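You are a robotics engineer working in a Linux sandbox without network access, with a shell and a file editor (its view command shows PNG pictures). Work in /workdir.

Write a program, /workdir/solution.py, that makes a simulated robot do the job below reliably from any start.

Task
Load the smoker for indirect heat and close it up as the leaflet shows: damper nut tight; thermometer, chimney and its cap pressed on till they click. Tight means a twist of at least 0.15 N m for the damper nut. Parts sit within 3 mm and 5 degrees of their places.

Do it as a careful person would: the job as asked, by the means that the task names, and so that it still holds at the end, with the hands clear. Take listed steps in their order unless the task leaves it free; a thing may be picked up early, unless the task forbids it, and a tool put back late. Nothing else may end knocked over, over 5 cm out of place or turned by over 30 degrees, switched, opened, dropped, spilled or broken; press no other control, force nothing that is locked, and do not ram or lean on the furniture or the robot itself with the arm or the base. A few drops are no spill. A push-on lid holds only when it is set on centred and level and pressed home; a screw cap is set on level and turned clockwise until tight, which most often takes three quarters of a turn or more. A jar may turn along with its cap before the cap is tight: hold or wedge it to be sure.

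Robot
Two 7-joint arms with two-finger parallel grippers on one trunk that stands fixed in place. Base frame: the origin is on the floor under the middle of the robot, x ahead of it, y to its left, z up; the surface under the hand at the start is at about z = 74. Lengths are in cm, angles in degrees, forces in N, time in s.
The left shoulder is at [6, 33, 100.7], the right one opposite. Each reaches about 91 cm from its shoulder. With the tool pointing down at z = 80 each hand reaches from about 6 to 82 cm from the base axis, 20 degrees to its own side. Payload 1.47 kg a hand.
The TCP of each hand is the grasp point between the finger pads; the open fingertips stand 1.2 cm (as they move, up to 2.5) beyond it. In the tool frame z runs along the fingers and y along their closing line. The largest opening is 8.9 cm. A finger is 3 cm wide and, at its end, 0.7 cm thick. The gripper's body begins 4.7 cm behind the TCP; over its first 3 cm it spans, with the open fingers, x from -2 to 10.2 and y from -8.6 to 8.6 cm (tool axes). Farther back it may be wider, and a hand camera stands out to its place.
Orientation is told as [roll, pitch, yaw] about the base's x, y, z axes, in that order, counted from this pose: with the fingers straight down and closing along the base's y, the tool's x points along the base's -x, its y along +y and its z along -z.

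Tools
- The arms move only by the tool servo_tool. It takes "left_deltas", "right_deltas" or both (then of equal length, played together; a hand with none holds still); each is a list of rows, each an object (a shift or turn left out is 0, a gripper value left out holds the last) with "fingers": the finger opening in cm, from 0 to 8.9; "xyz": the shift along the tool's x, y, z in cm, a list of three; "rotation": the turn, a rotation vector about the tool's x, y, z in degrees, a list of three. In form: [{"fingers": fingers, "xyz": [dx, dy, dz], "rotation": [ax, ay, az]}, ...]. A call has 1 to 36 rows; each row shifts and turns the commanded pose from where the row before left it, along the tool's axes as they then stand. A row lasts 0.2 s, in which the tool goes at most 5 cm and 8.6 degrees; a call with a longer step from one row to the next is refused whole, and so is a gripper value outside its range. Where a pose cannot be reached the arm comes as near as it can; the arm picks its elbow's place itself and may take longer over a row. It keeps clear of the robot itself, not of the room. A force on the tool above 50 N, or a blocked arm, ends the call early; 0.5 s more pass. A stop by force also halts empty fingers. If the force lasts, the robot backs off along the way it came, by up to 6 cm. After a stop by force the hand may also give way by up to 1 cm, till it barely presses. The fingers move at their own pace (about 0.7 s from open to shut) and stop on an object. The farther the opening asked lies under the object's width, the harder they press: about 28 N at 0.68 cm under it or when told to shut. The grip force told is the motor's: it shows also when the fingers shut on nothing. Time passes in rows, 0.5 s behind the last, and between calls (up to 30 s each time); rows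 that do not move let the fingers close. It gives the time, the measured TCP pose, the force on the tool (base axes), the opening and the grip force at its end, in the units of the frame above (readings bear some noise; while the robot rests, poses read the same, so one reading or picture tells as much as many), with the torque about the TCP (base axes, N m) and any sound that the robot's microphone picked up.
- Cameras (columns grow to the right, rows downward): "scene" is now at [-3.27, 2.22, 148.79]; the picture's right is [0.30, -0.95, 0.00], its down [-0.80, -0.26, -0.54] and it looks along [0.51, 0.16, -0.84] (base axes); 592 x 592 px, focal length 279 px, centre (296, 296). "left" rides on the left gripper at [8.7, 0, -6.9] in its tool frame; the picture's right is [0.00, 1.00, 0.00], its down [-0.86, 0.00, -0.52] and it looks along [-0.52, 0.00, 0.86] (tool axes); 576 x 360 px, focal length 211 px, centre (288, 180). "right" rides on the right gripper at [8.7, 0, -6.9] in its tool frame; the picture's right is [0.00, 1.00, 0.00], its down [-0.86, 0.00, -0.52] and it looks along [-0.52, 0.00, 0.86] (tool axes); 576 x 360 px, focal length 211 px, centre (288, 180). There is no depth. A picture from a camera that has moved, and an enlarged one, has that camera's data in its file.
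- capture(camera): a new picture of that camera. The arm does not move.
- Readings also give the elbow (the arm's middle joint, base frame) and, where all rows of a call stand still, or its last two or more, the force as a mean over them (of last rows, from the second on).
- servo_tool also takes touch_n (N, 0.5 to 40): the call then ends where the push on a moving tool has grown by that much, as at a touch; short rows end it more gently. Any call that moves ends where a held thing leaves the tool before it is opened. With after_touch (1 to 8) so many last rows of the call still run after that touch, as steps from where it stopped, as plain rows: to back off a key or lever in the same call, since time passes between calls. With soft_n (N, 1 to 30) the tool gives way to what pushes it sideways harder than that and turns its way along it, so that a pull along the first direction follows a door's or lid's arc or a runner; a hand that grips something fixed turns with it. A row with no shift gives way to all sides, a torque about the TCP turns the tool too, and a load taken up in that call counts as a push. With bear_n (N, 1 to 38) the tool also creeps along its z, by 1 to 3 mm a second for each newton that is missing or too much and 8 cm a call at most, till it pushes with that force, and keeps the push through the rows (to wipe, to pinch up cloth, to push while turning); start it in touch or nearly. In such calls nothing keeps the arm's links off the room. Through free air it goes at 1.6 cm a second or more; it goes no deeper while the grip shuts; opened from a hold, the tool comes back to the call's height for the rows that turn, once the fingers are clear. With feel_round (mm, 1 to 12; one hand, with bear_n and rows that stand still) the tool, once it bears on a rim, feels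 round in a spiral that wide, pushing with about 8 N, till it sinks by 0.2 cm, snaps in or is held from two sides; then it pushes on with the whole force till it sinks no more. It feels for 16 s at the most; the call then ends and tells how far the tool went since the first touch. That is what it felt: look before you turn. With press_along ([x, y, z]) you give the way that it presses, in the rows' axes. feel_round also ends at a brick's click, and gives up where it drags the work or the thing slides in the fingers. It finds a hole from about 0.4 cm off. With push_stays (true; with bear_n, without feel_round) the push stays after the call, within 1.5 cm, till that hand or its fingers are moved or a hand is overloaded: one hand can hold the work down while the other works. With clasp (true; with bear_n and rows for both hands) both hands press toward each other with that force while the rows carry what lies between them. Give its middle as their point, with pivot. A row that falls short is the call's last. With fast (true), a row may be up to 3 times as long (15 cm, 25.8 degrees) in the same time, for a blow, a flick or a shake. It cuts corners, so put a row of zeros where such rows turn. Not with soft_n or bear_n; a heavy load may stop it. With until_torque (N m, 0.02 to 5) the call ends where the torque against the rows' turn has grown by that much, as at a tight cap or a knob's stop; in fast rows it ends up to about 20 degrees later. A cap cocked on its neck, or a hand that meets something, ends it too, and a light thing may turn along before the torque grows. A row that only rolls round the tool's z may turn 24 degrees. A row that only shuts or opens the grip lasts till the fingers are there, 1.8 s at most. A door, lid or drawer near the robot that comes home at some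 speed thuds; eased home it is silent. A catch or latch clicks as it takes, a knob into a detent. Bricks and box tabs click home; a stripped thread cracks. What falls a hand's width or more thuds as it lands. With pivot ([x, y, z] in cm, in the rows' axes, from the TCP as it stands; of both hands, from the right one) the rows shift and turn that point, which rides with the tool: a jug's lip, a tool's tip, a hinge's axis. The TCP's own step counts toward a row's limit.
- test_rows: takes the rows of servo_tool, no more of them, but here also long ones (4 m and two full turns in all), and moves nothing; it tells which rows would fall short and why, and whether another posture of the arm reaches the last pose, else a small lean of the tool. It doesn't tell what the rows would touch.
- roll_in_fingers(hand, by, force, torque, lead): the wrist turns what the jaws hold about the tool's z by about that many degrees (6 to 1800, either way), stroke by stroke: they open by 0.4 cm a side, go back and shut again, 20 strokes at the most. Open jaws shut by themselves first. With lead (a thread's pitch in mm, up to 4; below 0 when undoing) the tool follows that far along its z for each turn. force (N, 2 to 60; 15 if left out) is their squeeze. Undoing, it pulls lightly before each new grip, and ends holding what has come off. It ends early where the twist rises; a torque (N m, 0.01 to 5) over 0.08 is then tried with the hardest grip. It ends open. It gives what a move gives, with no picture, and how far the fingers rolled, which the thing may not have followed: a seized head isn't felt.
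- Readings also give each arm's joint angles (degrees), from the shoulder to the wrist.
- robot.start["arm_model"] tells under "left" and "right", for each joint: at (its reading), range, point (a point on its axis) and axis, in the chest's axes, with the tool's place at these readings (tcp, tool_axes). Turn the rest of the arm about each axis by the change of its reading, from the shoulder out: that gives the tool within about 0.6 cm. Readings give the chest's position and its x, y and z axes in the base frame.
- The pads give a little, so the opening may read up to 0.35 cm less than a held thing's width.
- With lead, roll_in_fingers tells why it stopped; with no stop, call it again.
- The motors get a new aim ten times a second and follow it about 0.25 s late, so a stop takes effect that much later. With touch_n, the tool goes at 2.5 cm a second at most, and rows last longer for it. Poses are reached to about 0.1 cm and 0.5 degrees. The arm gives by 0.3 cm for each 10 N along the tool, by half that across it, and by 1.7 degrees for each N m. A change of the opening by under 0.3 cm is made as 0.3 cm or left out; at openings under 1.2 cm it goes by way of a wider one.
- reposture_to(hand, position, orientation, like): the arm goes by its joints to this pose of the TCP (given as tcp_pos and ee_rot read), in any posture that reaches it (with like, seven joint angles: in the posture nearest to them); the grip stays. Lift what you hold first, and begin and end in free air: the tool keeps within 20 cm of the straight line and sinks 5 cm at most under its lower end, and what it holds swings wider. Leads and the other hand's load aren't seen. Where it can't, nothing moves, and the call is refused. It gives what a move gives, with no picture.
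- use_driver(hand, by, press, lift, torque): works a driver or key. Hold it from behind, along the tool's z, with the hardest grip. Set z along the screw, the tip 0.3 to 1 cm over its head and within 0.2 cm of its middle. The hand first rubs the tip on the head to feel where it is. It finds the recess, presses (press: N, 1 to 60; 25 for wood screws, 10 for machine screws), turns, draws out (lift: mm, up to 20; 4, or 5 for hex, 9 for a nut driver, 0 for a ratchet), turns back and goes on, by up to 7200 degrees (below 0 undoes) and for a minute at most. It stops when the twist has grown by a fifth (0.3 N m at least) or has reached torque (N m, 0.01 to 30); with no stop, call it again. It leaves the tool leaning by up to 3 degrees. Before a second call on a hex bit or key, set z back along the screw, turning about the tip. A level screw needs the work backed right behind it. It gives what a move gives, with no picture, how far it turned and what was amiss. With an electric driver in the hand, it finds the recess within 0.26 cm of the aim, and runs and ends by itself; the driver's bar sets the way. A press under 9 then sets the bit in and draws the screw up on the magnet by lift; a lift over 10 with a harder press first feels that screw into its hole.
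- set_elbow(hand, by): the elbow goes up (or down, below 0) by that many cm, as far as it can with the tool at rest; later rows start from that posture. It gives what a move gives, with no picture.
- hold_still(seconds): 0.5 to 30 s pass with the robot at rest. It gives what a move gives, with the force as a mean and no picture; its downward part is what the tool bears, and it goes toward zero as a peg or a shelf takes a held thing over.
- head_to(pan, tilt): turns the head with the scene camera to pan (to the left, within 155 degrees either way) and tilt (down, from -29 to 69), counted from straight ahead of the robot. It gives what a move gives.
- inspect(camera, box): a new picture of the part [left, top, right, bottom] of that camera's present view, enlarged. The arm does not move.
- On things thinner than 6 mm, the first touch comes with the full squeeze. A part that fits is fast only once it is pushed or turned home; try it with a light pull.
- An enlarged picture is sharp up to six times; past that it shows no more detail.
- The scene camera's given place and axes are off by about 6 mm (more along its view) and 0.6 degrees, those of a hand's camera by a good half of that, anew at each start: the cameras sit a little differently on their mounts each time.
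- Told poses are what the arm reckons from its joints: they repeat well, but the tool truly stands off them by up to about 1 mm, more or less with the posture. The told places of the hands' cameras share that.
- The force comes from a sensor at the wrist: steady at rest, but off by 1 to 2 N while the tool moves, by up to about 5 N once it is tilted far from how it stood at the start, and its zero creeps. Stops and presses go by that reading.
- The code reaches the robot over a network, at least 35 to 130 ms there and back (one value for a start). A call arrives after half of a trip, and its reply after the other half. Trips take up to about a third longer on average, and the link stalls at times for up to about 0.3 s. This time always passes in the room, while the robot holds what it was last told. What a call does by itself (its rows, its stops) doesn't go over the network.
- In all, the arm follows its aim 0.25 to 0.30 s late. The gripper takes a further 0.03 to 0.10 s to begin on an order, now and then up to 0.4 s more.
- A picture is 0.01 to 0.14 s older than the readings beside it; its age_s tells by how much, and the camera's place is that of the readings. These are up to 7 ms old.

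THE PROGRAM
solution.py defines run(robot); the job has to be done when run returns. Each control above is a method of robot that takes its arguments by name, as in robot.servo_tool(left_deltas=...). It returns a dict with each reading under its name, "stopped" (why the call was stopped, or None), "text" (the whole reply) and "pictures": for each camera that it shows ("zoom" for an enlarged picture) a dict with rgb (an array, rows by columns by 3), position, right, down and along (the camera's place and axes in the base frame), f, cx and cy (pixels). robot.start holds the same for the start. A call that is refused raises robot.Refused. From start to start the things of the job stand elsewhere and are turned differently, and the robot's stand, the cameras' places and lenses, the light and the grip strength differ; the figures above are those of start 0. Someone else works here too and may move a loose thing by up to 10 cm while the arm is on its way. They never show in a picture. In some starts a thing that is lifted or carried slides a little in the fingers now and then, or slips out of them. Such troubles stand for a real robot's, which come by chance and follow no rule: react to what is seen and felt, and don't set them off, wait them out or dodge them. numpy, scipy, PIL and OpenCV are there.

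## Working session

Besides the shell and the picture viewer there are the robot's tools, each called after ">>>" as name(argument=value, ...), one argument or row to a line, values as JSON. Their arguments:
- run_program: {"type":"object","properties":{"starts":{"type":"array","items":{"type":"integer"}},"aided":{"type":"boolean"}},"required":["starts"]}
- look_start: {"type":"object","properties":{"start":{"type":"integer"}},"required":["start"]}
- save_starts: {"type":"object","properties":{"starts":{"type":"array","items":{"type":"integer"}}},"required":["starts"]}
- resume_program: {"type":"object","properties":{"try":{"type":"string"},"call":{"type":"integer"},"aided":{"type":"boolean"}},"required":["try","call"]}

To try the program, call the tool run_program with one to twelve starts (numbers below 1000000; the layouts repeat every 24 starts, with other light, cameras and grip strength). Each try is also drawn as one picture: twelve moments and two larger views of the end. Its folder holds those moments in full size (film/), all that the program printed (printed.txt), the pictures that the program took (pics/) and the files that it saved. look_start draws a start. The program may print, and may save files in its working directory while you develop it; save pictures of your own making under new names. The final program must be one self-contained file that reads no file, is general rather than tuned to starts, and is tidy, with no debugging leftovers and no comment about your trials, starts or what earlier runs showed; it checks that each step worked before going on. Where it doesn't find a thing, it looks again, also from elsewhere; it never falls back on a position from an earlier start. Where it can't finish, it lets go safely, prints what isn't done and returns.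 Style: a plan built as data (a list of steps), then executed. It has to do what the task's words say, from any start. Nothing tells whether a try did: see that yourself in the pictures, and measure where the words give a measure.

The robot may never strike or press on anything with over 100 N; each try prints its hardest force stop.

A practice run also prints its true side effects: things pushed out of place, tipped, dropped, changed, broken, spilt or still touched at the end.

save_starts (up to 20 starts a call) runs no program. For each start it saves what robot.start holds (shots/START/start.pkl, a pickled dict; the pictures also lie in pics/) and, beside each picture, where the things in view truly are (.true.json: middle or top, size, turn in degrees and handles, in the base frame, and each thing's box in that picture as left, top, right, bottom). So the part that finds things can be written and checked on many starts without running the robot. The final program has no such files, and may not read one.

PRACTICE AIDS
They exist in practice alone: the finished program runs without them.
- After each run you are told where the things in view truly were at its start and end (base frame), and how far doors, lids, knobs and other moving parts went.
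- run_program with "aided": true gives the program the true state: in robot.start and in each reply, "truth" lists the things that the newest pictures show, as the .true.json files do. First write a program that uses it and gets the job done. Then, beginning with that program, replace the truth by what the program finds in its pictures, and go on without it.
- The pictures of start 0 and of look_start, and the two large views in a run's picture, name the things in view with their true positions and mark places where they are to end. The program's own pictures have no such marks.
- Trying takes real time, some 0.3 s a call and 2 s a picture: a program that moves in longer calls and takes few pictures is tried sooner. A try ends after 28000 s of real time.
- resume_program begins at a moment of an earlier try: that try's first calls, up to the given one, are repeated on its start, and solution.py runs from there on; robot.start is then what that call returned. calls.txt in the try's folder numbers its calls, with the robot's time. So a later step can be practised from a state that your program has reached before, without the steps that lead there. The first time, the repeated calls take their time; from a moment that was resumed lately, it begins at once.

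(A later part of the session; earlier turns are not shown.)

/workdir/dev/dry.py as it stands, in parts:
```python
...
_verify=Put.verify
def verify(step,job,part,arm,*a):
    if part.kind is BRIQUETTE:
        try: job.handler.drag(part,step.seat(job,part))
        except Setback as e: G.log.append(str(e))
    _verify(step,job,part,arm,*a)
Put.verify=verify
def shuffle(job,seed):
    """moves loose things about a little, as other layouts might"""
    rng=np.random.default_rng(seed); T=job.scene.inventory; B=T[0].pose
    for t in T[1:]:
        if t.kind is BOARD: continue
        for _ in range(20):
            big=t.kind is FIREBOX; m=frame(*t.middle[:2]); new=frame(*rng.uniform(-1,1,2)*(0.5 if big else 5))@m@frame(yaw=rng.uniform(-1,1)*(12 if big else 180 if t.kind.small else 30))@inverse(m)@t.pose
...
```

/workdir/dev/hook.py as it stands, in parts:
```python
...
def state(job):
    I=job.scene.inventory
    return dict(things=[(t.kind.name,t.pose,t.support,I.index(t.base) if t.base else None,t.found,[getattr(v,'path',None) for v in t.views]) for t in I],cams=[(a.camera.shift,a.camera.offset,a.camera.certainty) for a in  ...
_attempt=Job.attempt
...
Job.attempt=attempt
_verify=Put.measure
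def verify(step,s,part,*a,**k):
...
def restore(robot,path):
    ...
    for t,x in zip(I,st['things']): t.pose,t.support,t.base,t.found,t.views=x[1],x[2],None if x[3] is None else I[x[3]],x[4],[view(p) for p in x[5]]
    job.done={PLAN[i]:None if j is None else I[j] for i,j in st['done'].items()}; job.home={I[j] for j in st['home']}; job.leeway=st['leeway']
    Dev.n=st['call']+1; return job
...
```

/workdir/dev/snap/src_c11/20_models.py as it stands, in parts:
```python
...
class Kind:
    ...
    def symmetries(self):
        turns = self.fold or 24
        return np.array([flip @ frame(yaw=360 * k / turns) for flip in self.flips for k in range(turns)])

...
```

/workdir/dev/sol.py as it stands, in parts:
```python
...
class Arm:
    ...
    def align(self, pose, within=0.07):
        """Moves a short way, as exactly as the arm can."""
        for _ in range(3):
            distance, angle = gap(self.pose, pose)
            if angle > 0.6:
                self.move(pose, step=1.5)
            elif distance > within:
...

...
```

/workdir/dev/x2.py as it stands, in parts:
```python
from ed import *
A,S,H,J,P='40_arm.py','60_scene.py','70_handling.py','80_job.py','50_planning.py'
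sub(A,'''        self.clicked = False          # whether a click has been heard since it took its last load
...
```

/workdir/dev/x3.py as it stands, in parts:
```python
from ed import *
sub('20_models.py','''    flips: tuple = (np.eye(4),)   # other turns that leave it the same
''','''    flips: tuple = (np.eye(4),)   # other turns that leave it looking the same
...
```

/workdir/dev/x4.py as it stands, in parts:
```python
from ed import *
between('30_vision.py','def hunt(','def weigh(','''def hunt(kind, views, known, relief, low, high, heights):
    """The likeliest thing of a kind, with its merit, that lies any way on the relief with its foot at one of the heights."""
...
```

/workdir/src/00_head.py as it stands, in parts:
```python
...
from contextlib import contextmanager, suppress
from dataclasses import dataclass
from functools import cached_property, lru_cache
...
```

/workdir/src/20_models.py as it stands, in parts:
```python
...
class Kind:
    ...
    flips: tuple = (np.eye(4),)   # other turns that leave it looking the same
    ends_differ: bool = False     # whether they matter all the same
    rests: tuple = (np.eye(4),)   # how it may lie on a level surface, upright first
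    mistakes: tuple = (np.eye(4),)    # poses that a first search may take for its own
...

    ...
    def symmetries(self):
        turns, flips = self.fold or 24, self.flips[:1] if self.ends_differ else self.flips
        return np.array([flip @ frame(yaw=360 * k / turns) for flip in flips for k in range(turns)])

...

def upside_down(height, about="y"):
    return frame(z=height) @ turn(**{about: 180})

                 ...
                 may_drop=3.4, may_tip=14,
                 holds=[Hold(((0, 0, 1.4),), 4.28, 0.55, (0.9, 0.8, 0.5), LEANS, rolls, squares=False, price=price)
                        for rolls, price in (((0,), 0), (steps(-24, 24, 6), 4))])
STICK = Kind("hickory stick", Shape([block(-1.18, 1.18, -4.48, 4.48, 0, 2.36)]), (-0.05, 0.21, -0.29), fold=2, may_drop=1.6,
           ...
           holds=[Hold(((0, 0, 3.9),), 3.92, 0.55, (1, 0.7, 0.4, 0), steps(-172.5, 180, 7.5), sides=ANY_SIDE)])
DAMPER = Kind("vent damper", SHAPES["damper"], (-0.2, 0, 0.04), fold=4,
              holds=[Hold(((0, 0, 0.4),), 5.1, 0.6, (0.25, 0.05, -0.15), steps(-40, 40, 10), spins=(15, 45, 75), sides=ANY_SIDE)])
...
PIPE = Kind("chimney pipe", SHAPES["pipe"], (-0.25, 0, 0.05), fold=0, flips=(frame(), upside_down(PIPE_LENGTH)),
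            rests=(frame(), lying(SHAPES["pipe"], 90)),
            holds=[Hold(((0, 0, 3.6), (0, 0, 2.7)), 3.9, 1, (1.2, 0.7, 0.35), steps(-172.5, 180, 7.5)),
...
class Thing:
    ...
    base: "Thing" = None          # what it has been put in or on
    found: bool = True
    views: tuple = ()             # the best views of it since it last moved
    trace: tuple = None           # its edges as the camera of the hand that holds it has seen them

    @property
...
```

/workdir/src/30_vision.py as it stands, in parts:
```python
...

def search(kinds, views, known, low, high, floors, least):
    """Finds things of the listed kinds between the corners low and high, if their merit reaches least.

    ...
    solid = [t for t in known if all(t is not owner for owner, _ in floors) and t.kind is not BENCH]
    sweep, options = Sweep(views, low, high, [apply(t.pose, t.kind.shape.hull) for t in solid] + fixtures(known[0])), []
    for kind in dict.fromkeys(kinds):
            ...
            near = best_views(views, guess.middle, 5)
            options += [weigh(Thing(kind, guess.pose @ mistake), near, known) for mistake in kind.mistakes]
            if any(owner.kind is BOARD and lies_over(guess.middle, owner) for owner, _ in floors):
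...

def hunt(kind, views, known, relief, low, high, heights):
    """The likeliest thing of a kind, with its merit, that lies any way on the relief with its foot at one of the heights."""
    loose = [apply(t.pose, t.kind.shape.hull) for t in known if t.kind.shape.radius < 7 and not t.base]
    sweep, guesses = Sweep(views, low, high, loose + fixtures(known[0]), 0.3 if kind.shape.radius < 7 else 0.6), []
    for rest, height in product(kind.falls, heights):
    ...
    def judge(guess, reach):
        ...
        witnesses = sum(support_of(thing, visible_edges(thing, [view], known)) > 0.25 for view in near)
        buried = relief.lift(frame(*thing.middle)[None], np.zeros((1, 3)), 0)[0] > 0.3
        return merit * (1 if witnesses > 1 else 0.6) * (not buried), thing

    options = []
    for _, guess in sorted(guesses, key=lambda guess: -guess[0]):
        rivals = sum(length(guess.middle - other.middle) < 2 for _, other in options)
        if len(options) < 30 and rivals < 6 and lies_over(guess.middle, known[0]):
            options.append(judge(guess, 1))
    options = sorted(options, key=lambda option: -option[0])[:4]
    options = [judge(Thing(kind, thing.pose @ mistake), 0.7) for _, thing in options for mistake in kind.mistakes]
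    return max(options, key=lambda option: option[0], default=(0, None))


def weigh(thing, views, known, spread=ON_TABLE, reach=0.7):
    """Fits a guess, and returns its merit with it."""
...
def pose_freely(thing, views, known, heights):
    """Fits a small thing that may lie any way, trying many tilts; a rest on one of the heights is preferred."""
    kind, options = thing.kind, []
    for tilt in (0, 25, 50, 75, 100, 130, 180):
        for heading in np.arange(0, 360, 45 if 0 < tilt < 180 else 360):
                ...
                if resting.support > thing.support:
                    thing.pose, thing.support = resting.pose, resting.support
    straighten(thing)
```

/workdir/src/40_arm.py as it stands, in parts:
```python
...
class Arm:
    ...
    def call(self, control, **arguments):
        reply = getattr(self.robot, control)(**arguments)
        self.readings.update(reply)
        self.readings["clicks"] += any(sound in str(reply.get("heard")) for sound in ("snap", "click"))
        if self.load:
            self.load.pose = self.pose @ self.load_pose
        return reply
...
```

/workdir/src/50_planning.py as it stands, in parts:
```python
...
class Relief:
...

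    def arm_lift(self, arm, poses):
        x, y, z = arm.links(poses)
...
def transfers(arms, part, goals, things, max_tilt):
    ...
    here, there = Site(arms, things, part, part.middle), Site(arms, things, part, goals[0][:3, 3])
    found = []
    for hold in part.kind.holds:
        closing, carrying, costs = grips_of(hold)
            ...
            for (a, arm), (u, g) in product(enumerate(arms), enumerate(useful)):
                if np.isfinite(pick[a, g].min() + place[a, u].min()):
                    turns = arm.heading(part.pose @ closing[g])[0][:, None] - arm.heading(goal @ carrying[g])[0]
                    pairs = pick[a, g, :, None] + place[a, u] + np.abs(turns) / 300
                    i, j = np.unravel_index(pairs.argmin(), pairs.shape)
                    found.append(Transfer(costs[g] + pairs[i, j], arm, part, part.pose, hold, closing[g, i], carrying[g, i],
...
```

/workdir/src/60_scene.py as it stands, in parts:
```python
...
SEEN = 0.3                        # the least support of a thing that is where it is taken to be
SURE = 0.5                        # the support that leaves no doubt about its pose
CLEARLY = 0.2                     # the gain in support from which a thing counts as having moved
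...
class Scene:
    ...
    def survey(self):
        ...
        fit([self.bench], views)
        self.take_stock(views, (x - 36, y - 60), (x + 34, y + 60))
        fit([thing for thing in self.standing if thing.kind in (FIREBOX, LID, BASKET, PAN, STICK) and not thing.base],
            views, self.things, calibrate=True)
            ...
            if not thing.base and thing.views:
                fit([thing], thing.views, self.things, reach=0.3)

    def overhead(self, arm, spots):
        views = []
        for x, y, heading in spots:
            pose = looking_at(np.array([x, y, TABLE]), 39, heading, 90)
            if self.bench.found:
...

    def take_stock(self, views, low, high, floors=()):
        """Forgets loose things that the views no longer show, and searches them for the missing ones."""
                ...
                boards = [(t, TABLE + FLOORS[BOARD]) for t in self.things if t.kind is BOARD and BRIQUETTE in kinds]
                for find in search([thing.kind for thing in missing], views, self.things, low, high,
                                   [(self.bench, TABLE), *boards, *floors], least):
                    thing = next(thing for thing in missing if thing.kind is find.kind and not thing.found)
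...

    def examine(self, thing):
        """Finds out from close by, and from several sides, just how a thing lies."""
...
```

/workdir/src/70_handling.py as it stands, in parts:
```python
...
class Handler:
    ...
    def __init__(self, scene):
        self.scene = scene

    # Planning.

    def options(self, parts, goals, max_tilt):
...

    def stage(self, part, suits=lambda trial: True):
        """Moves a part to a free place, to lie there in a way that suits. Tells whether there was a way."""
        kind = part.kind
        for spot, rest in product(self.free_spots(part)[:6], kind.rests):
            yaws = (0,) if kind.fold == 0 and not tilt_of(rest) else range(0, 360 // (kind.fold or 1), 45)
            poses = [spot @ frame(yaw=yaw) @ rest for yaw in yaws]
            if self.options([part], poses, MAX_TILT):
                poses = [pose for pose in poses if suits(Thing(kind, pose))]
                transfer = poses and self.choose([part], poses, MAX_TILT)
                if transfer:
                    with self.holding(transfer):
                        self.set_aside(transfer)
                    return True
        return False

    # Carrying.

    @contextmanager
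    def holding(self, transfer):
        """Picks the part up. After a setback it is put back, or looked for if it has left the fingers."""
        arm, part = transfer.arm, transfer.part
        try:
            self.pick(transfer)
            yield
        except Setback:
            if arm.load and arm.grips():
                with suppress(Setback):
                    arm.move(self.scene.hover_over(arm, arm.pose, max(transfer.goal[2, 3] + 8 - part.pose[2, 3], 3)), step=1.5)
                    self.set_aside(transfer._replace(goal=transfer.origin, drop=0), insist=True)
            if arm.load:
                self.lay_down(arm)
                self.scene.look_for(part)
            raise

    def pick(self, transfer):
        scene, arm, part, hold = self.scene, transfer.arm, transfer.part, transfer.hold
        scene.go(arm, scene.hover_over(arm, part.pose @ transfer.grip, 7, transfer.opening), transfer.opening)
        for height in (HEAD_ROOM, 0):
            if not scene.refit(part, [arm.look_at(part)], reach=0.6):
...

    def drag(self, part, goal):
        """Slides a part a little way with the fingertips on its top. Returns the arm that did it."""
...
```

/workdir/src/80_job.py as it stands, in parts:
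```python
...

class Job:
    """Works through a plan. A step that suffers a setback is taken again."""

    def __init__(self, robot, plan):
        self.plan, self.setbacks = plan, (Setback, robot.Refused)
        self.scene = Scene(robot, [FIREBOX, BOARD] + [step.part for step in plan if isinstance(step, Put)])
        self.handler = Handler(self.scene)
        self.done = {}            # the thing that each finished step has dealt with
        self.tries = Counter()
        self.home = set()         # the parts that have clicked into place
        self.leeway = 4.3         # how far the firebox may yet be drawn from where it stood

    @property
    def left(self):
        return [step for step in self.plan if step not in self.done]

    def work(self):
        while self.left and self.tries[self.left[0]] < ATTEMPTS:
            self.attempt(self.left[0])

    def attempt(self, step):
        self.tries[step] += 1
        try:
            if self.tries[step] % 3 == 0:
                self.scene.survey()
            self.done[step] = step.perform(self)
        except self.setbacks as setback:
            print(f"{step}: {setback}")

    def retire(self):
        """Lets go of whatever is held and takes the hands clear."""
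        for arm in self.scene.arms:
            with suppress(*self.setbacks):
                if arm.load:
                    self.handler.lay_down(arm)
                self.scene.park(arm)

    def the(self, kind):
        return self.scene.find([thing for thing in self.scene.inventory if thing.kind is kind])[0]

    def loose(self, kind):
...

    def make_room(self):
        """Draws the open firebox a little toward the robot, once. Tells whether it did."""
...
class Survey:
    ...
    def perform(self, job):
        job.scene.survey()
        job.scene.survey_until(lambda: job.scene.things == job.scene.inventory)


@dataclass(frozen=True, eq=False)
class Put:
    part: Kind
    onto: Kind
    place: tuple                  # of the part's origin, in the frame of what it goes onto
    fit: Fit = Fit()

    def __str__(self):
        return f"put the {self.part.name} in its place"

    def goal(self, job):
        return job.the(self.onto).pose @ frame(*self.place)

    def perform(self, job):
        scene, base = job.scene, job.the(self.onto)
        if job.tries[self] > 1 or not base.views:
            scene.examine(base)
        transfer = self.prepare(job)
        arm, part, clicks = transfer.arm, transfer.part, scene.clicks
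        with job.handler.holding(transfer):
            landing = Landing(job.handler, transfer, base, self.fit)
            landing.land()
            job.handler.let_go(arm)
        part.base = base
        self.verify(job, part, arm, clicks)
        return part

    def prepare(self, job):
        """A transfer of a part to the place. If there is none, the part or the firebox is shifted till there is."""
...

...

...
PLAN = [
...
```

View /tmp/m.png

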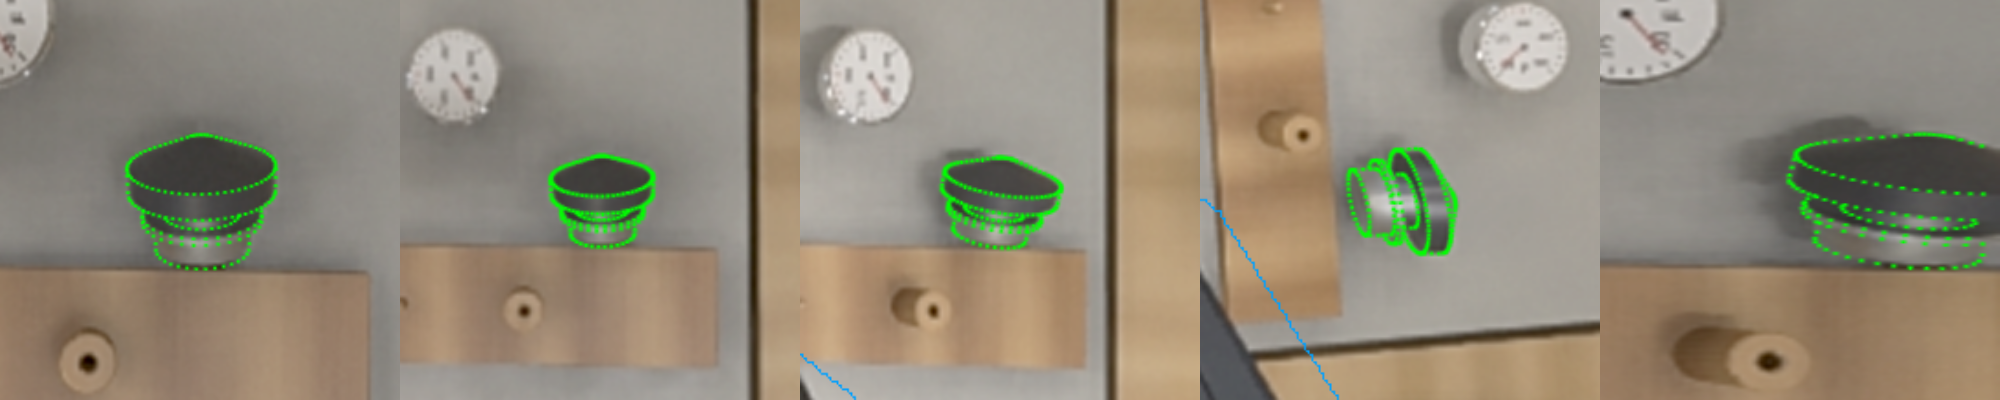

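```bash
cd /workdir/dev; grep -n "HEIGHT\|DIFF" ../runs/026_start29/log.txt ../runs/025*/log.txt | head -20; grep -h "search" ../runs/02[0-3]*/log.txt | grep -o "[a-z ]*\[[^]]*\] yaw [-0-9]* tilt [0-9]* sup [0-9.]*" | awk '{k=$1" "$2; sub(/\[.*/,"",k); v=$NF; if(!(k in m)||v<m[k])m[k]=v; s[k]+=v;n[k]++} END{for(k in m)print k,m[k],s[k]/n[k],n[k]}'; grep -h "freely" ../runs/02[0-4]*/log.txt | awk '{for(i=1;i<=NF;i++)if($i=="sup")v=$(i+1); match($0,/s [a-z ]+ \[/); k=substr($0,RSTART,RLENGTH); a[k]=a[k]" "v} END{for(k in a)print k,a[k]}'
```

```text
../runs/026_start29/log.txt:5:HEIGHT chimney pipe left 99.48 99.47 96.94461474288563
../runs/026_start29/log.txt:46:HEIGHT chimney cap left 102.21 102.2 99.72765244116322
../runs/026_start29/log.txt:49:DIFF 2.7830376982775817
lid  0.69 0.738667 15
thermometer  0.49 0.556 15
heat baffle 0.65 0.730714 14
cooking grate 0.59 0.663571 14
briquette  0.65 0.852235 85
vent damper 0.56 0.619286 14
chimney pipe 0.34 0.534667 15
hickory stick 0.57 0.726207 29
damper nut 0.53 0.620714 14
charcoal basket 0.57 0.641429 14
chimney cap 0.33 0.696429 14
drip pan 0.50 0.716 15
grease cup 0.45 0.520625 16
brisket  0.71 0.738571 14
firebox  0.50 0.525714 14
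fittings board 0.58 0.642143 14
s damper nut [  0.60 0.66 0.63 0.62 0.60
s grease cup [  0.71 0.69 0.70 0.70 0.69 0.73 0.74
s thermometer [  0.61 0.64 0.67 0.61 0.63 0.58 0.61 0.65 0.65 0.65 0.64 0.60 0.66 0.61 0.61 0.63 0.61 0.61
s chimney pipe [  0.68 0.69 0.64 0.63 0.63 0.66 0.68 0.74 0.68 0.68 0.67 0.65 0.66 0.64 0.66 0.65 0.68 0.64
s chimney cap [  0.77 0.67 0.77
s vent damper [  0.67 0.69 0.70 0.63 0.68 0.63
```

```bash
cd /workdir/dev; cp -r ../src snap/src_c12; cat > x5.py <<'EOF'
from ed import *
# models
sub('20_models.py',"    ends_differ: bool = False     # whether they matter all the same\n","")
sub('20_models.py','''        turns, flips = self.fold or 24, self.flips[:1] if self.ends_differ else self.flips
        return np.array([flip @ frame(yaw=360 * k / turns) for flip in flips for k in range(turns)])''',
'''        turns = self.fold or 24
        return np.array([flip @ frame(yaw=360 * k / turns) for flip in self.flips for k in range(turns)])''')
sub('20_models.py','''                 holds=[Hold(((0, 0, 1.4),), 4.28, 0.55, (0.9, 0.8, 0.5), LEANS, rolls, squares=False, price=price)
                        for rolls, price in (((0,), 0), (steps(-24, 24, 6), 4))])''',
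'''                 holds=[Hold(((0, 0, 1.4),), 4.28, 0.55, (0.9, 0.8, 0.5), pitches, rolls, squares=False, price=price)
                        for pitches, rolls, price in ((LEANS, (0,), 0), (LEANS, steps(-24, 24, 6), 4),
                                                      ((45, -45, 60, -60, 75, -75), (0,), 8))])''')
sub('20_models.py','(-0.2, 0, 0.04), fold=4,','(-0.2, 0, 0.04), fold=4, flips=(frame(), upside_down(0.8)),')
sub('20_models.py','rests=(frame(), lying(SHAPES["pipe"], 90)),','rests=(frame(), lying(SHAPES["pipe"], 90)), straddle=2.5,')
sub('20_models.py','def upside_down(height, about="y"):\n    return frame(z=height) @ turn(**{about: 180})','def upside_down(height):\n    return frame(z=height) @ turn(y=180)')
sub('20_models.py','''    found: bool = True
''','''    found: bool = True
    fast: bool = False            # whether it has clicked into place
    sided: bool = False           # whether its like ends have been told apart
''')
sub('00_head.py','from dataclasses import dataclass','from dataclasses import dataclass, replace')
# vision
sub('30_vision.py','''            options += [weigh(Thing(kind, guess.pose @ mistake), near, known) for mistake in kind.mistakes]''',
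'''            options += [weigh(trial, near, known) for trial in lookalikes(guess)]''')
sub('30_vision.py','def search(','''def lookalikes(thing):
    """A thing in its pose, and in those that a sweep may have taken for it."""
    poses = [thing.pose @ mistake for mistake in thing.kind.mistakes]
    if thing.kind.fold == 0 and tilt_of(thing.pose) > 5:
        poses.append(frame(*thing.middle, 180) @ frame(*-thing.middle) @ thing.pose)
    return [Thing(thing.kind, pose) for pose in poses]


def search(''')
sub('30_vision.py','"""The likeliest thing of a kind, with its merit, that lies any way on the relief with its foot at one of the heights."""',
'"""Guesses at a thing of a kind that lies any way on the relief, with its foot at one of the heights; likeliest first."""')
between('30_vision.py','''    options = []
    for _, guess in sorted(guesses''','def weigh(','''    options = []
    for _, guess in sorted(guesses, key=lambda guess: -guess[0]):
        rivals = sum(length(guess.middle - other.middle) < 2 for _, other in options)
        if len(options) < 40 and rivals < 8 and lies_over(guess.middle, known[0]):
            options += [judge(trial, 1) for trial in (lookalikes(guess) if kind.small else [guess])]
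    options = [judge(trial, 0.7) for _, thing in sorted(options, key=lambda option: -option[0])[:6] for trial in lookalikes(thing)]
    return [thing for merit, thing in sorted(options, key=lambda option: -option[0]) if merit > 0.25]


''')
sub('30_vision.py','''                    thing.pose, thing.support = resting.pose, resting.support
    straighten(thing)''','''                    thing.pose, thing.support = resting.pose, resting.support
    if thing.sided:
        thing.pose = nearest_turn(kind, thing.pose, earlier)
    straighten(thing)''')
sub('30_vision.py','    kind, options = thing.kind, []\n','    kind, earlier, options = thing.kind, thing.pose, []\n')
# arm
sub('40_arm.py','''        reply = getattr(self.robot, control)(**arguments)
''','''        try:
            reply = getattr(self.robot, control)(**arguments)
        except self.robot.Refused as refusal:
            raise Setback(f"the {self.name} arm refused: {refusal}") from refusal
''')
# planning
sub('50_planning.py','''    found = []
    for hold in part.kind.holds:''','''    found, ups = [], part.kind.symmetries[:, 2, 2]
    overturned = np.where(part.sided & (np.outer(ups, ups) < 0), np.inf, 0)
    for hold in part.kind.holds:''')
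sub('50_planning.py','''                if np.isfinite(pick[a, g].min() + place[a, u].min()):
                    turns = arm.heading(part.pose @ closing[g])[0][:, None] - arm.heading(goal @ carrying[g])[0]
                    pairs = pick[a, g, :, None] + place[a, u] + np.abs(turns) / 300
''','''                pairs = pick[a, g, :, None] + place[a, u] + overturned
                if np.isfinite(pairs.min()):
                    pairs += np.abs(arm.heading(part.pose @ closing[g])[0][:, None] - arm.heading(goal @ carrying[g])[0]) / 300
''')
sub('50_planning.py','''    def arm_lift(''','''    def top(self, point, margin=0):
        return self.lift(frame(*point[:2])[None], np.zeros((1, 3)), margin)[0]

    def arm_lift(''')
sub('30_vision.py','''        buried = relief.lift(frame(*thing.middle)[None], np.zeros((1, 3)), 0)[0] > 0.3
''','''        buried = relief.top(thing.middle) > thing.middle[2] + 0.3
''')
# scene
sub('60_scene.py','''        self.take_stock(views, (x - 36, y - 60), (x + 34, y + 60))
''','''        area = np.array([(x - 36, y - 60), (x + 34, y + 60)])
        self.take_stock(views, area)
''')
sub('60_scene.py','''                fit([thing], thing.views, self.things, reach=0.3)

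''','''                fit([thing], thing.views, self.things, reach=0.3)
        for thing in self.inventory[1:]:
            if not thing.found or not thing.base and thing.support < LIKELY:
                self.track_down(thing, views, area, (TABLE, TABLE + FLOORS[BOARD]))

''')
sub('60_scene.py','SURE = 0.5 ','LIKELY = 0.4                      # the least support that bears out a guess\nSURE = 0.5 ')
sub('60_scene.py','def take_stock(self, views, low, high, floors=()):','def take_stock(self, views, area, floors=()):')
sub('60_scene.py','views, self.things, low, high,\n','views, self.things, area,\n')
sub('30_vision.py','def search(kinds, views, known, low, high, floors, least):','def search(kinds, views, known, area, floors, least):')
sub('30_vision.py','between the corners low and high, if','between the two corners of an area, if')
sub('30_vision.py','Sweep(views, low, high, [apply','Sweep(views, *area, [apply')
sub('30_vision.py','def hunt(kind, views, known, relief, low, high, heights):','def hunt(kind, views, known, relief, area, heights):')
sub('30_vision.py','Sweep(views, low, high, loose','Sweep(views, *area, loose')
between('60_scene.py','    def examine(',None,'''    def look_closely(self, thing):
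        """Finds out from close by, and from several sides, just how a thing lies."""
        small = thing.kind.small
        views = self.look_round(thing.middle, thing.kind.shape.radius + 3 * small, 2 + small)
        if small:
            heights = [TABLE] + [height for _, height in self.floors_near(thing.middle, 2)]
            pose_freely(thing, views, self.besides(thing), heights)
            thing.views = views
        else:
            level = min(tilt_of(thing.pose @ flip) for flip in thing.kind.flips) < 0.1
            self.refit(thing, views, ON_TABLE if level else ANY_WAY)

    def examine(self, thing):
        """Takes a close look at a thing, and searches for it if it is not there."""
        middle = thing.middle
        self.look_closely(thing)
        if thing.support < (SEEN if thing.base else SURE):
            self.look_for(thing.stack[0])
            if thing not in self.things or length(thing.middle - middle) > 1:
                raise Setback(f"the {thing.kind.name} is not where it was")

    def look_for(self, thing):
        """Searches round the place of a thing that is no longer there."""
        near, radius, last_seen = thing.middle, 13 + thing.kind.shape.radius, thing.pose
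        thing.found, thing.base = False, None
        relief, aside = self.relief(), next(self.asides)
        views = self.look_round(np.array([*near[:2] + aside / 2, max(TABLE + 3, relief.top(near, 2) - 9)]), radius, 3)
        area = near[:2] + np.outer((-1, 1), (radius + 8,) * 2)
        self.take_stock(views, area, [floor for floor in self.floors_near(near, 12) if floor[0].kind is not BOARD])
        if not thing.found or thing.support < SURE + 0.1 * thing.kind.small:
            self.track_down(thing, views, area, np.arange(TABLE, relief.top(near, 8) + 0.5))
        if not thing.found:
            self.relocate(thing, last_seen)

    def track_down(self, thing, views, area, heights):
        """Takes a close look at the likeliest places of a thing that is missing or in doubt, and keeps the best."""
        known = [other for other in self.standing if thing not in other.stack]
        guesses = [replace(thing)] * thing.found + hunt(thing.kind, views, known, Relief(known), area, heights)
        guesses.sort(key=lambda guess: guess.support < guesses[0].support + 0.05)
        tried, best = [], Thing(thing.kind, thing.pose, LIKELY, found=False)
        for guess in guesses:
            if best.support < SURE and len(tried) < 3 and all(length(guess.middle - middle) > 2 for middle in tried):
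                tried.append(guess.middle)
                self.relocate(thing, guess.pose)
                thing.found, thing.views = False, ()
                self.look_closely(thing)
                if thing.support > best.support:
                    best = replace(thing, found=True)
        self.relocate(thing, best.pose)
        thing.found, thing.support, thing.views = best.found, best.support, best.views

    def find(self, candidates):
        """Those of the things whose place is known. If there are none, they are searched for far and near."""
        missing = candidates[0].stack[0]
        for seek in (self.survey, lambda: missing.pose[2, 3] and self.look_for(missing)):
            if not set(candidates) & set(self.things):
                seek()
        found = [thing for thing in candidates if thing in self.things]
        if not found:
            raise Setback(f"the {candidates[0].kind.name} is nowhere to be seen")
        return found
''')
EOF
python x5.py; grep -n "sort(key" ../src/60_scene.py
```

```text
224:        guesses.sort(key=lambda guess: guess.support < guesses[0].support + 0.05)
```

```bash
cd /workdir/dev; cat > x6.py <<'EOF'
from ed import *
sub('20_models.py','''    fast: bool = False ''','''    lost_at: np.ndarray = None    # where it was last missed
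    fast: bool = False ''')
sub('30_vision.py','''    return [thing for merit, thing in sorted(options, key=lambda option: -option[0]) if merit > 0.25]''',
'''    return [replace(thing, support=merit) for merit, thing in options if merit > 0.25]''')
sub('30_vision.py','with its foot at one of the heights; likeliest first."""','with its foot at one of the heights."""')
between('60_scene.py','    def look_for(',None,'''    def look_for(self, thing):
        """Searches round the place where a thing went missing."""
        if thing.found:
            thing.found, thing.base, thing.lost_at = False, None, thing.middle
        near, radius, relief = thing.lost_at, 13 + thing.kind.shape.radius, self.relief()
        spot = np.array([*near[:2] + next(self.asides) / 2, max(TABLE + 3, relief.top(near, 2) - 9)])
        views, area = self.look_round(spot, radius, 3), near[:2] + np.outer((-1, 1), (radius + 8,) * 2)
        self.take_stock(views, area, [floor for floor in self.floors_near(near, 12) if floor[0].kind is not BOARD])
        if not thing.found or thing.support < SURE + 0.1 * thing.kind.small:
            self.track_down(thing, views, area, np.arange(TABLE, relief.top(near, 8) + 0.5))

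    def track_down(self, thing, views, area, heights):
        """Takes a close look at the likeliest places of a thing that is missing or in doubt, and keeps the best."""
        known = [other for other in self.standing if thing not in other.stack]
        guesses = [replace(thing)] * thing.found + hunt(thing.kind, views, known, Relief(known), area, heights)
        tried, best = [], replace(thing, support=LIKELY, found=False)
        for guess in sorted(guesses, key=lambda guess: -guess.support):
            if best.support < SURE and len(tried) < 3 and all(length(guess.middle - middle) > 2 for middle in tried):
                tried.append(guess.middle)
                self.relocate(thing, guess.pose)
                thing.found, thing.views = True, ()
                self.look_closely(thing)
                best = replace(thing) if thing.support > best.support else best
        self.relocate(thing, best.pose)
        thing.found, thing.support, thing.views = best.found, best.support, best.views

    def find(self, candidates):
        """Those of the things whose place is known. If there are none, they are searched for far and near."""
        def found():
            return [thing for thing in candidates if thing in self.things]

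        if not found():
            self.survey()
        if not found() and candidates[0].stack[0].lost_at is not None:
            self.look_for(candidates[0].stack[0])
        if not found():
            raise Setback(f"the {candidates[0].kind.name} is nowhere to be seen")
        return found()
''')
# handling
sub('70_handling.py','''        self.scene = scene

    # Planning.''','''        self.scene = scene
        self.jolted = False       # whether something has fallen onto the smoker

    # Planning.''')
between('70_handling.py','    def stage(','    # Carrying.','''    def stage(self, part, suits=lambda trial: True):
        """Moves a part to a free place, to lie there in a way that suits. Tells whether there was a way.

        A round part that lies on its head may be set down on its side, to topple from there.
        """
        kind = part.kind
        rests = kind.rests + (lying(kind.shape, 85),) * (kind.fold == 0 and tilt_of(part.pose) > 95)
        for spot, rest in product(self.free_spots(part)[:6], rests):
            yaws = (0,) if kind.fold == 0 and not tilt_of(rest) else range(0, 360 // (kind.fold or 1), 45)
            poses = [spot @ frame(yaw=yaw) @ rest for yaw in yaws]
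            if self.options([part], poses, MAX_TILT):
                poses = [pose for pose in poses if suits(replace(part, pose=pose))]
                transfer = poses and self.choose([part], poses, MAX_TILT)
                if transfer:
                    with self.holding(transfer):
                        self.set_aside(transfer)
                    return True
        return False

    def extricate(self, part):
        """Drags a part that is hemmed in to where it can be gripped. Tells whether there was such a place."""
        scene, others = self.scene, self.scene.besides(part)
        if np.isinf(ease_of_picking(scene.arms, part, scene.things)):
            relief = Relief(others, part.middle)
            for distance, heading in product((1.5, 3, 4.5), np.radians(range(0, 360, 45))):
                way = np.array([frame(*share * distance * np.array([np.cos(heading), np.sin(heading)])) @ part.pose
                                for share in (0.5, 1)])
                trial = replace(part, pose=way[-1])
                if (relief.lift(way, part.kind.shape.surface, 0).max() < 0.25
                        and np.isfinite(ease_of_picking(scene.arms, trial, [*others, trial]))):
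                    with suppress(OutOfReach):
                        self.drag(part, trial.pose)
                        part.views = ()
                        scene.examine(part)
                        return True
        return False

''')
sub('70_handling.py','''                self.lay_down(arm)
                self.scene.look_for(part)
            raise''','''                self.jolted |= any(thing.kind is FIREBOX and lies_over(part.middle, thing) for thing in self.scene.things)
                self.lay_down(arm)
                self.scene.look_for(part)
                self.scene.find([part])
            raise''')
between('70_handling.py','    @contextmanager\n    def touching','    def drag(','''    @contextmanager
    def touching(self, part, opening, step=0.2, price=lambda arm, poses: 0):
        """Sets the fingertips on top of a part."""
        arm, pose = self.reach(part, *touches_of(part.kind, opening), opening, price)
        try:
            if arm.feel_to(raised(pose, -1), 2.5, step) < 0.2:
                raise Setback(f"the fingertips missed the {part.kind.name}")
            yield arm
        finally:
            arm.rise(1.2)
            arm.move(self.scene.hover_over(arm, arm.pose, 5), step=2)

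    def feel_top(self, part, arms):
        """Feels with an upright hand how high a part's top lies. Returns the height and which of the arms felt it."""
        def price(arm, poses):
            return np.where(arm in arms, tilt_of(poses @ DOWN) + 3 * arm.strain(poses), np.inf)

        with self.touching(part, part.kind.straddle, 0.08, price) as arm:
            return apply(arm.pose, (0, 0, fingertip(arm.opening)))[2], arm

''')
# job
between('80_job.py','class Job:','    def make_room','''class Job:
    """Works through a plan. A step is taken again if it suffers a setback, or if its part has left its place."""

    def __init__(self, robot, plan):
        self.plan = plan
        self.scene = Scene(robot, [FIREBOX, BOARD] + [step.part for step in plan if isinstance(step, Put)])
        self.handler = Handler(self.scene)
        self.done = {}            # the thing that each finished step has dealt with
        self.tries = Counter()
        self.leeway = 4.3         # how far the firebox may yet be drawn from where it stood

    @property
    def left(self):
        return [step for step in self.plan if step not in self.done]

    def work(self):
        while self.left and self.tries[self.left[0]] < ATTEMPTS:
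            self.attempt(self.left[0])
            self.done = {step: part for step, part in self.done.items() if not part or part.base}

    def attempt(self, step):
        self.tries[step] += 1
        try:
            self.empty_hands()
            if self.tries[step] % 3 == 0:
                self.scene.survey()
            self.done[step] = step.perform(self)
            del self.tries[step]
            if self.handler.jolted:
                self.review()
        except Exception as setback:
            print(f"Trying to {step}: {setback}.")

    def review(self):
        """Looks whether a fall has knocked a part out of its place."""
        scene, self.handler.jolted = self.scene, False
        views = scene.look_round(self.the(FIREBOX).middle, 15, 3)
        for step, part in self.done.items():
            if isinstance(step, Put) and not part.fast and scene.shows(views, part):
                part.views = ()
                if not scene.refit(part, views, IN_PLACE, gain=0.15) and not step.fit.entry:
                    scene.look_for(part)
                elif not step.sits_well(self, part, 1.3):
                    part.base = None

    def empty_hands(self):
        for arm in self.scene.arms:
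            if arm.load:
                self.handler.lay_down(arm)

    def retire(self):
        """Lets go of whatever is held and takes the hands clear."""
        with suppress(Setback):
            self.empty_hands()
        for arm in self.scene.arms:
            with suppress(Setback):
                self.scene.park(arm)

    def the(self, kind):
        return self.scene.find([thing for thing in self.scene.inventory if thing.kind is kind])[0]

    def loose(self, kind):
        return self.scene.find([thing for thing in self.scene.inventory if thing.kind is kind and not thing.base])

    def next_up(self, kind):
        """The loose parts of a kind that may be taken: not those that lie at a place, and strays in the firebox first."""
        puts, parts = [step for step in self.left if isinstance(step, Put) and step.part is kind], self.loose(kind)
        parts = [part for part in parts if not any(put.accepts(self, part) for put in puts)] or parts
        return [part for part in parts if part.middle[2] > TABLE + 3 and lies_over(part.middle, self.the(FIREBOX))] or parts

''')
sub('80_job.py','''        job.scene.survey()
        job.scene.survey_until(lambda: job.scene.things == job.scene.inventory)
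''','''        for _ in range(3):
            if job.scene.things != job.scene.inventory:
                job.scene.survey()
''')
between('80_job.py','''        transfer = self.prepare(job)
''','    def seat(','''        for part in job.loose(self.part):
            if self.accepts(job, part):
                return self.verify(job, part, scene.look_round(part.middle, self.part.shape.radius + 2, 1))
        transfer = self.prepare(job)
        arm, part, clicks = transfer.arm, transfer.part, scene.clicks
        with job.handler.holding(transfer):
            Landing(job.handler, transfer, base, self.fit).land()
            job.handler.let_go(arm)
        part.fast, part.sided = self.fit.pin and scene.clicks > clicks, False
        return self.verify(job, part, [arm.look_at(part)])

    def prepare(self, job):
        """A transfer of a part to the place. If there is none, the part or the firebox is shifted till there is."""
        for _ in range(4):
            parts = job.next_up(self.part)
            if self.part not in (BRIQUETTE, STICK) or job.tries[self] > 1:
                job.scene.examine(parts[0])
            transfer = job.handler.choose(parts, tipped(self.part, self.goal(job)), self.fit.max_tilt)
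            if transfer:
                return transfer
            if not (self.stage(job, parts[0]) or job.handler.extricate(parts[0]) or job.make_room()):
                break
        raise Setback(f"there is no way to grip the {self.part.name}")

    def stage(self, job, part):
        """Moves a part to where it lies handy for its place. Tells whether there was a way."""
        goals, others = tipped(self.part, self.goal(job)), job.scene.besides(part)
        return job.handler.stage(part, lambda trial: transfers(job.scene.arms, trial, goals, [*others, trial], self.fit.max_tilt))

''')
between('80_job.py','    def measure(','@dataclass(frozen=True, eq=False)\nclass Centre','''    def accepts(self, job, part):
        """Whether a part lies so near its place that there is no use in setting it in again."""
        return not part.sided and self.sits_well(job, part, 2.5 if part.kind is BRIQUETTE or job.tries[self] > 3 else 1)

    def measure(self, job, part, views):
        """Finds out how a part lies that has been left in its place, from more sides if there is a doubt."""
        scene, seat = job.scene, self.seat(job, part)
        level = slide(seat, part.pose, part.kind.shape.middle) @ seat
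        scene.relocate(part, nearest_turn(part.kind, level, self.goal(job)))
        part.views = ()
        scene.refit(part, views, IN_PLACE, 0.5, gain=0 if part.kind.may_drop else 0.1)
        if part.kind is BRIQUETTE or part.support < SURE or not self.sits_well(job, part, 0.6):
            loose = part.stack[1:]
            views += scene.look_round(part.middle, part.kind.shape.radius + 2, 2, [11] * (len(loose) > 1))
            for thing in loose:
                thing.views = ()
                scene.refit(thing, views, IN_PLACE, 0.6)
            if not scene.refit(part, views, ANY_WAY, gain=0.1):
                scene.look_for(part)
                raise Setback(f"the {part.kind.name} is not in its place")
        print(f"The {part.kind.name} is {{:.2f}} cm and {{:.1f}} degrees off its place.".format(*self.offset(job, part)))

    def verify(self, job, part, views):
        """Makes sure that a part sits in its place. A briquette is slid there; another part has to be set in again."""
        part.base = job.the(self.onto)
        try:
            self.measure(job, part, views)
            for share in (0.7, 0.8, 0.85, 0.9, 1, 1):
                if part.kind is BRIQUETTE and not self.sits_well(job, part, share):
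                    with suppress(OutOfReach):
                        self.measure(job, part, [job.handler.drag(part, self.seat(job, part)).look_at(part)])
            if not (part.fast or self.accepts(job, part)):
                raise Setback(f"the {part.kind.name} is off its place")
        except Setback:
            part.base = None
            raise
        return part


''')
sub('80_job.py','''@dataclass(frozen=True, eq=False)
class Press:
    part: Kind
    opening: float                # of the fingertips that press on it
''','''@dataclass(frozen=True, eq=False)
class TryOn:
    """Tells a part's like ends apart: the catch in the one that belongs on top holds up a cap that is set on loosely."""
    part: Kind
    cap: Put
    least: float                  # how far the cap's top then stands over the part's

    def __str__(self):
        return f"stand the {self.part.name} the right way up"

    def perform(self, job):
        part, cap = job.the(self.part), job.the(self.cap.part)
        clicks = job.scene.clicks
        if not cap.base:
            self.cap.perform(job)
        top, arm = job.handler.feel_top(cap, job.scene.arms)
        if job.scene.clicks > clicks:
            cap.fast, job.done[self.cap] = True, cap
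            return part
        if not self.cap.stage(job, cap):
            raise Setback(f"there is no way to take the {cap.kind.name} off")
        rise = top - job.handler.feel_top(part, [arm])[0]
        print(f"The {cap.kind.name} stood {rise:.2f} cm over the {self.part.name}.")
        if rise < self.least:
            part.pose, part.base, part.sided = part.pose @ self.part.flips[1], None, True
            raise Setback("it is upside down")
        return part


@dataclass(frozen=True, eq=False)
class Press:
    part: Kind
''')
between('80_job.py','''        if part not in job.home:
            clicks, part.base.views''','CELLS =','''        if not part.fast:
            clicks, part.base.views = job.scene.clicks, ()
            topmost = max((thing for thing in job.scene.things if length((thing.middle - part.middle)[:2]) < 1),
                          key=lambda thing: thing.middle[2])
            with job.handler.touching(topmost, topmost.kind.straddle) as arm:
                for force in (16, 26, 36):
                    if job.scene.clicks == clicks:
                        arm.bear_down(force)
            if job.scene.clicks == clicks:
                raise Setback(f"the {self.part.name} did not click")
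            part.fast = True
        return part


''')
sub('80_job.py','''PLAN = [''','''SET_CAP = Put(CAP, LID, (8.8, 4, 6.2 + PIPE_LENGTH - 0.96), Fit(1.0, pin=True))
PLAN = [''')
between('80_job.py','    Press(THERMOMETER',']\n\n\ndef run','''    Press(THERMOMETER),
    Put(PIPE, LID, (8.8, 4, 6.2), Fit(1.3, pin=True, max_tilt=50)),
    TryOn(PIPE, SET_CAP, least=2.72),
    Press(PIPE),
    SET_CAP,
    Press(CAP),
''')
sub('80_job.py','''        for step in job.left:
            print(f"Not done: {step}.")''','''        for task in dict.fromkeys(map(str, job.left)):
            print(f"Not done: {task}.")''')
# hook
sub('/workdir/dev/hook.py',"home=[I.index(t) for t in job.home],","home=[I.index(t) for t in I if t.fast],sided=[I.index(t) for t in I if t.sided],")
sub('/workdir/dev/hook.py',"job.home={I[j] for j in st['home']}; ","[setattr(I[j],a,True) for a,k in(('fast','home'),('sided','sided')) for j in st.get(k,[])]; ")
sub('/workdir/dev/hook.py',"def pf(","quiet('hunt',lambda r,a,dt:print(f'  hunt v{[v.id for v in a[1]]} {dt:.1f}s:','; '.join(tell(t) for t in sorted(r,key=lambda t:-t.support)[:6])))\ndef pf(")
sub('/workdir/dev/hook.py',"_verify=Put.measure","""for _c in (Survey,Put,Centre,Fetch,Tighten,TryOn,Press):
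    def _w(f):
        def g(*a):
            try: return f(*a)
            except Setback: raise
            except Exception: traceback.print_exc(file=sys.stdout); raise
        return g
    _c.perform=_w(_c.perform)
_verify=Put.measure""")
sub('/workdir/dev/dry.py','''def verify(step,job,part,arm,*a):
    if part.kind is BRIQUETTE:''','''def verify(step,job,part,arm,*a):
    if part.kind is BRIQUETTE:
        part.base=job.the(step.onto)''')
sub('/workdir/dev/dry.py','    _verify(step,job,part,arm,*a)\n','    return _verify(step,job,part,arm,*a)\n')
sub('/workdir/dev/dry.py','Put.verify=verify\n','''Put.verify=verify
_feel=Handler.feel_top
def feel_top(s,part,arms):
    z,arm=_feel(s,part,arms); s.n=getattr(s,'n',0)+1
    return (0 if part.kind is PIPE else 2.6 if s.n==1 else 2.8),arm
Handler.feel_top=feel_top
''')
EOF
python x6.py; sed -i "s/m=re.search(r'(\[\\\\d.\]+) (?:mm|cm) and/m=re.search(r'([\\\\d.]+) (?:mm|cm) and/" sm.sh; time sh dry.sh
```

```text
0 12s rows 2559 briqu l c17.8 d2.1 t12/26 tip14; reach briqu o0 t14; briqu r c17.9 d2.1 t12/26 tip14; reach briqu o0 t14; reach briqu o0 t14; stick r c8.8 t22/10; Trying to bring the damper nut within reach: can't multiply sequence by non-int of type 'numpy.bool'.; Trying to bring the damper nut within reach: can't multiply sequence by non-int of type 'numpy.bool'. LEFT 15 [array([76.,  9., 75.])]
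1 11s rows 2197 briqu l c17.9 d2.1 t12/26 tip14; reach briqu o0 t14; briqu l c17.9 d2.1 t12/26 tip14; reach briqu o0 t14; Trying to bring the damper nut within reach: can't multiply sequence by non-int of type 'numpy.bool'.; Trying to bring the damper nut within reach: can't multiply sequence by non-int of type 'numpy.bool'. LEFT 15 [array([70., 19., 75.])]
2 19s rows 3744 briqu l c17.9 d2.1 t12/26 tip14; reach briqu o0 t14; briqu l c18.0 d2.1 t12/26 tip14; reach briqu o0 t14; stick l c10.2 t30/0; dampe r c8.6 t40/40; STAGE dampe r c8.6 t40/40; Trying to stand the chimney pipe the right way up: can't multiply sequence by non-int of type 'numpy.bool'.; Trying to stand the chimney pipe the right way up: can't multiply sequence by non-int of type 'numpy.bool'. LEFT 4 [array([61., 10., 94.])]
3 14s rows 3226 briqu r c17.8 d2.1 t12/26 tip14; reach briqu o0 t14; briqu r c18.1 d2.1 t12/26 tip14; reach briqu o0 t14; Trying to put the thermometer in its place: can't multiply sequence by non-int of type 'numpy.bool'.; Trying to put the thermometer in its place: can't multiply sequence by non-int of type 'numpy.bool'. LEFT 7 [array([ 69., -21.,  75.])]
4 10s rows 1936 briqu l c17.9 d2.1 t12/26 tip14; reach briqu o0 t14; briqu l c17.9 d2.1 t12/26 tip14; reach briqu o0 t14; Trying to put the grease cup in its place: can't multiply sequence by non-int of type 'numpy.bool'.; Trying to put the grease cup in its place: can't multiply sequence by non-int of type 'numpy.bool'. LEFT 19 [array([71., 48., 76.])]
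5 16s rows 3380 briqu l c17.9 d2.1 t12/26 tip14; reach briqu o0 t14; briqu l c18.4 d2.1 t12/26 tip14; reach briqu o0 t14; Trying to put the chimney pipe in its place: can't multiply sequence by non-int of type 'numpy.bool'.; Trying to put the chimney pipe in its place: can't multiply sequence by non-int of type 'numpy.bool'. LEFT 5 [array([65., 21., 76.])]
6 17s rows 3425 briqu r c18.6 d2.1 t12/26 tip14; reach briqu o0 t14; briqu r c17.8 d2.0 t12/26 tip14; reach briqu o0 t14; briqu l c12.9 d2.3 t30/30; briqu l c14.3 d2.3 t30/30; stick r c9.9 t30/0; Trying to put the chimney pipe in its place: can't multiply sequence by non-int of type 'numpy.bool'.; Trying to put the chimney pipe in its place: can't multiply sequence by non-int of type 'numpy.bool'. LEFT 5 [array([59.,  9., 76.])]
7 11s rows 1822 briqu l c17.9 d2.1 t12/26 tip14; reach briqu o0 t14; briqu l c17.8 d2.0 t12/26 tip14; reach briqu o0 t14; Trying to put the grease cup in its place: can't multiply sequence by non-int of type 'numpy.bool'.; Trying to put the grease cup in its place: can't multiply sequence by non-int of type 'numpy.bool'. LEFT 19 [array([68., 30., 76.])]
8 19s rows 4070 briqu l c18.2 d2.1 t12/26 tip14; reach briqu o0 t14; briqu l c18.4 d2.1 t12/26 tip14; reach briqu o0 t14; briqu l c13.4 d1.8 t20/6 tip14; reach briqu o0 t14; STAGE dampe l c5.4 t30/30; nut r c7.3 t30/30; Trying to stand the chimney pipe the right way up: can't multiply sequence by non-int of type 'numpy.bool'.; Trying to stand the chimney pipe the right way up: can't multiply sequence by non-int of type 'numpy.bool'. LEFT 4 [array([54.,  9., 94.])]
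9 15s rows 3502 briqu l c18.1 d2.1 t12/26 tip14; reach briqu o0 t14; briqu r c17.9 d2.1 t12/26 tip14; reach briqu o0 t14; briqu r c16.6 d1.4 t21/8 tip14; reach briqu o0 t14; stick l c8.8 t22/10; cup l c8.6 t23/23; dampe r c8.4 t30/30; Trying to put the thermometer in its place: can't multiply sequence by non-int of type 'numpy.bool'.; Trying to put the thermometer in its place: can't multiply sequence by non-int of type 'numpy.bool'. LEFT 7 [array([72., -9., 75.])]
10 16s rows 3361 briqu l c18.0 d2.1 t12/26 tip14; reach briqu o0 t14; briqu l c18.0 d2.1 t12/26 tip14; reach briqu o0 t14; reach briqu o0 t14; Trying to put the chimney pipe in its place: can't multiply sequence by non-int of type 'numpy.bool'.; Trying to put the chimney pipe in its place: can't multiply sequence by non-int of type 'numpy.bool'. LEFT 5 [array([73., 27., 76.])]
11 13s rows 2925 briqu l c17.9 d2.1 t12/26 tip14; reach briqu o0 t14; briqu l c17.8 d2.1 t12/26 tip14; reach briqu o0 t14; cup l c8.1 t15/15; Trying to put the damper nut in its place: can't multiply sequence by non-int of type 'numpy.bool'.; Trying to put the damper nut in its place: can't multiply sequence by non-int of type 'numpy.bool'. LEFT 9 [array([75.,  3., 75.])]
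real	1m31.012s
user	2m51.110s
sys	0m2.199s
```

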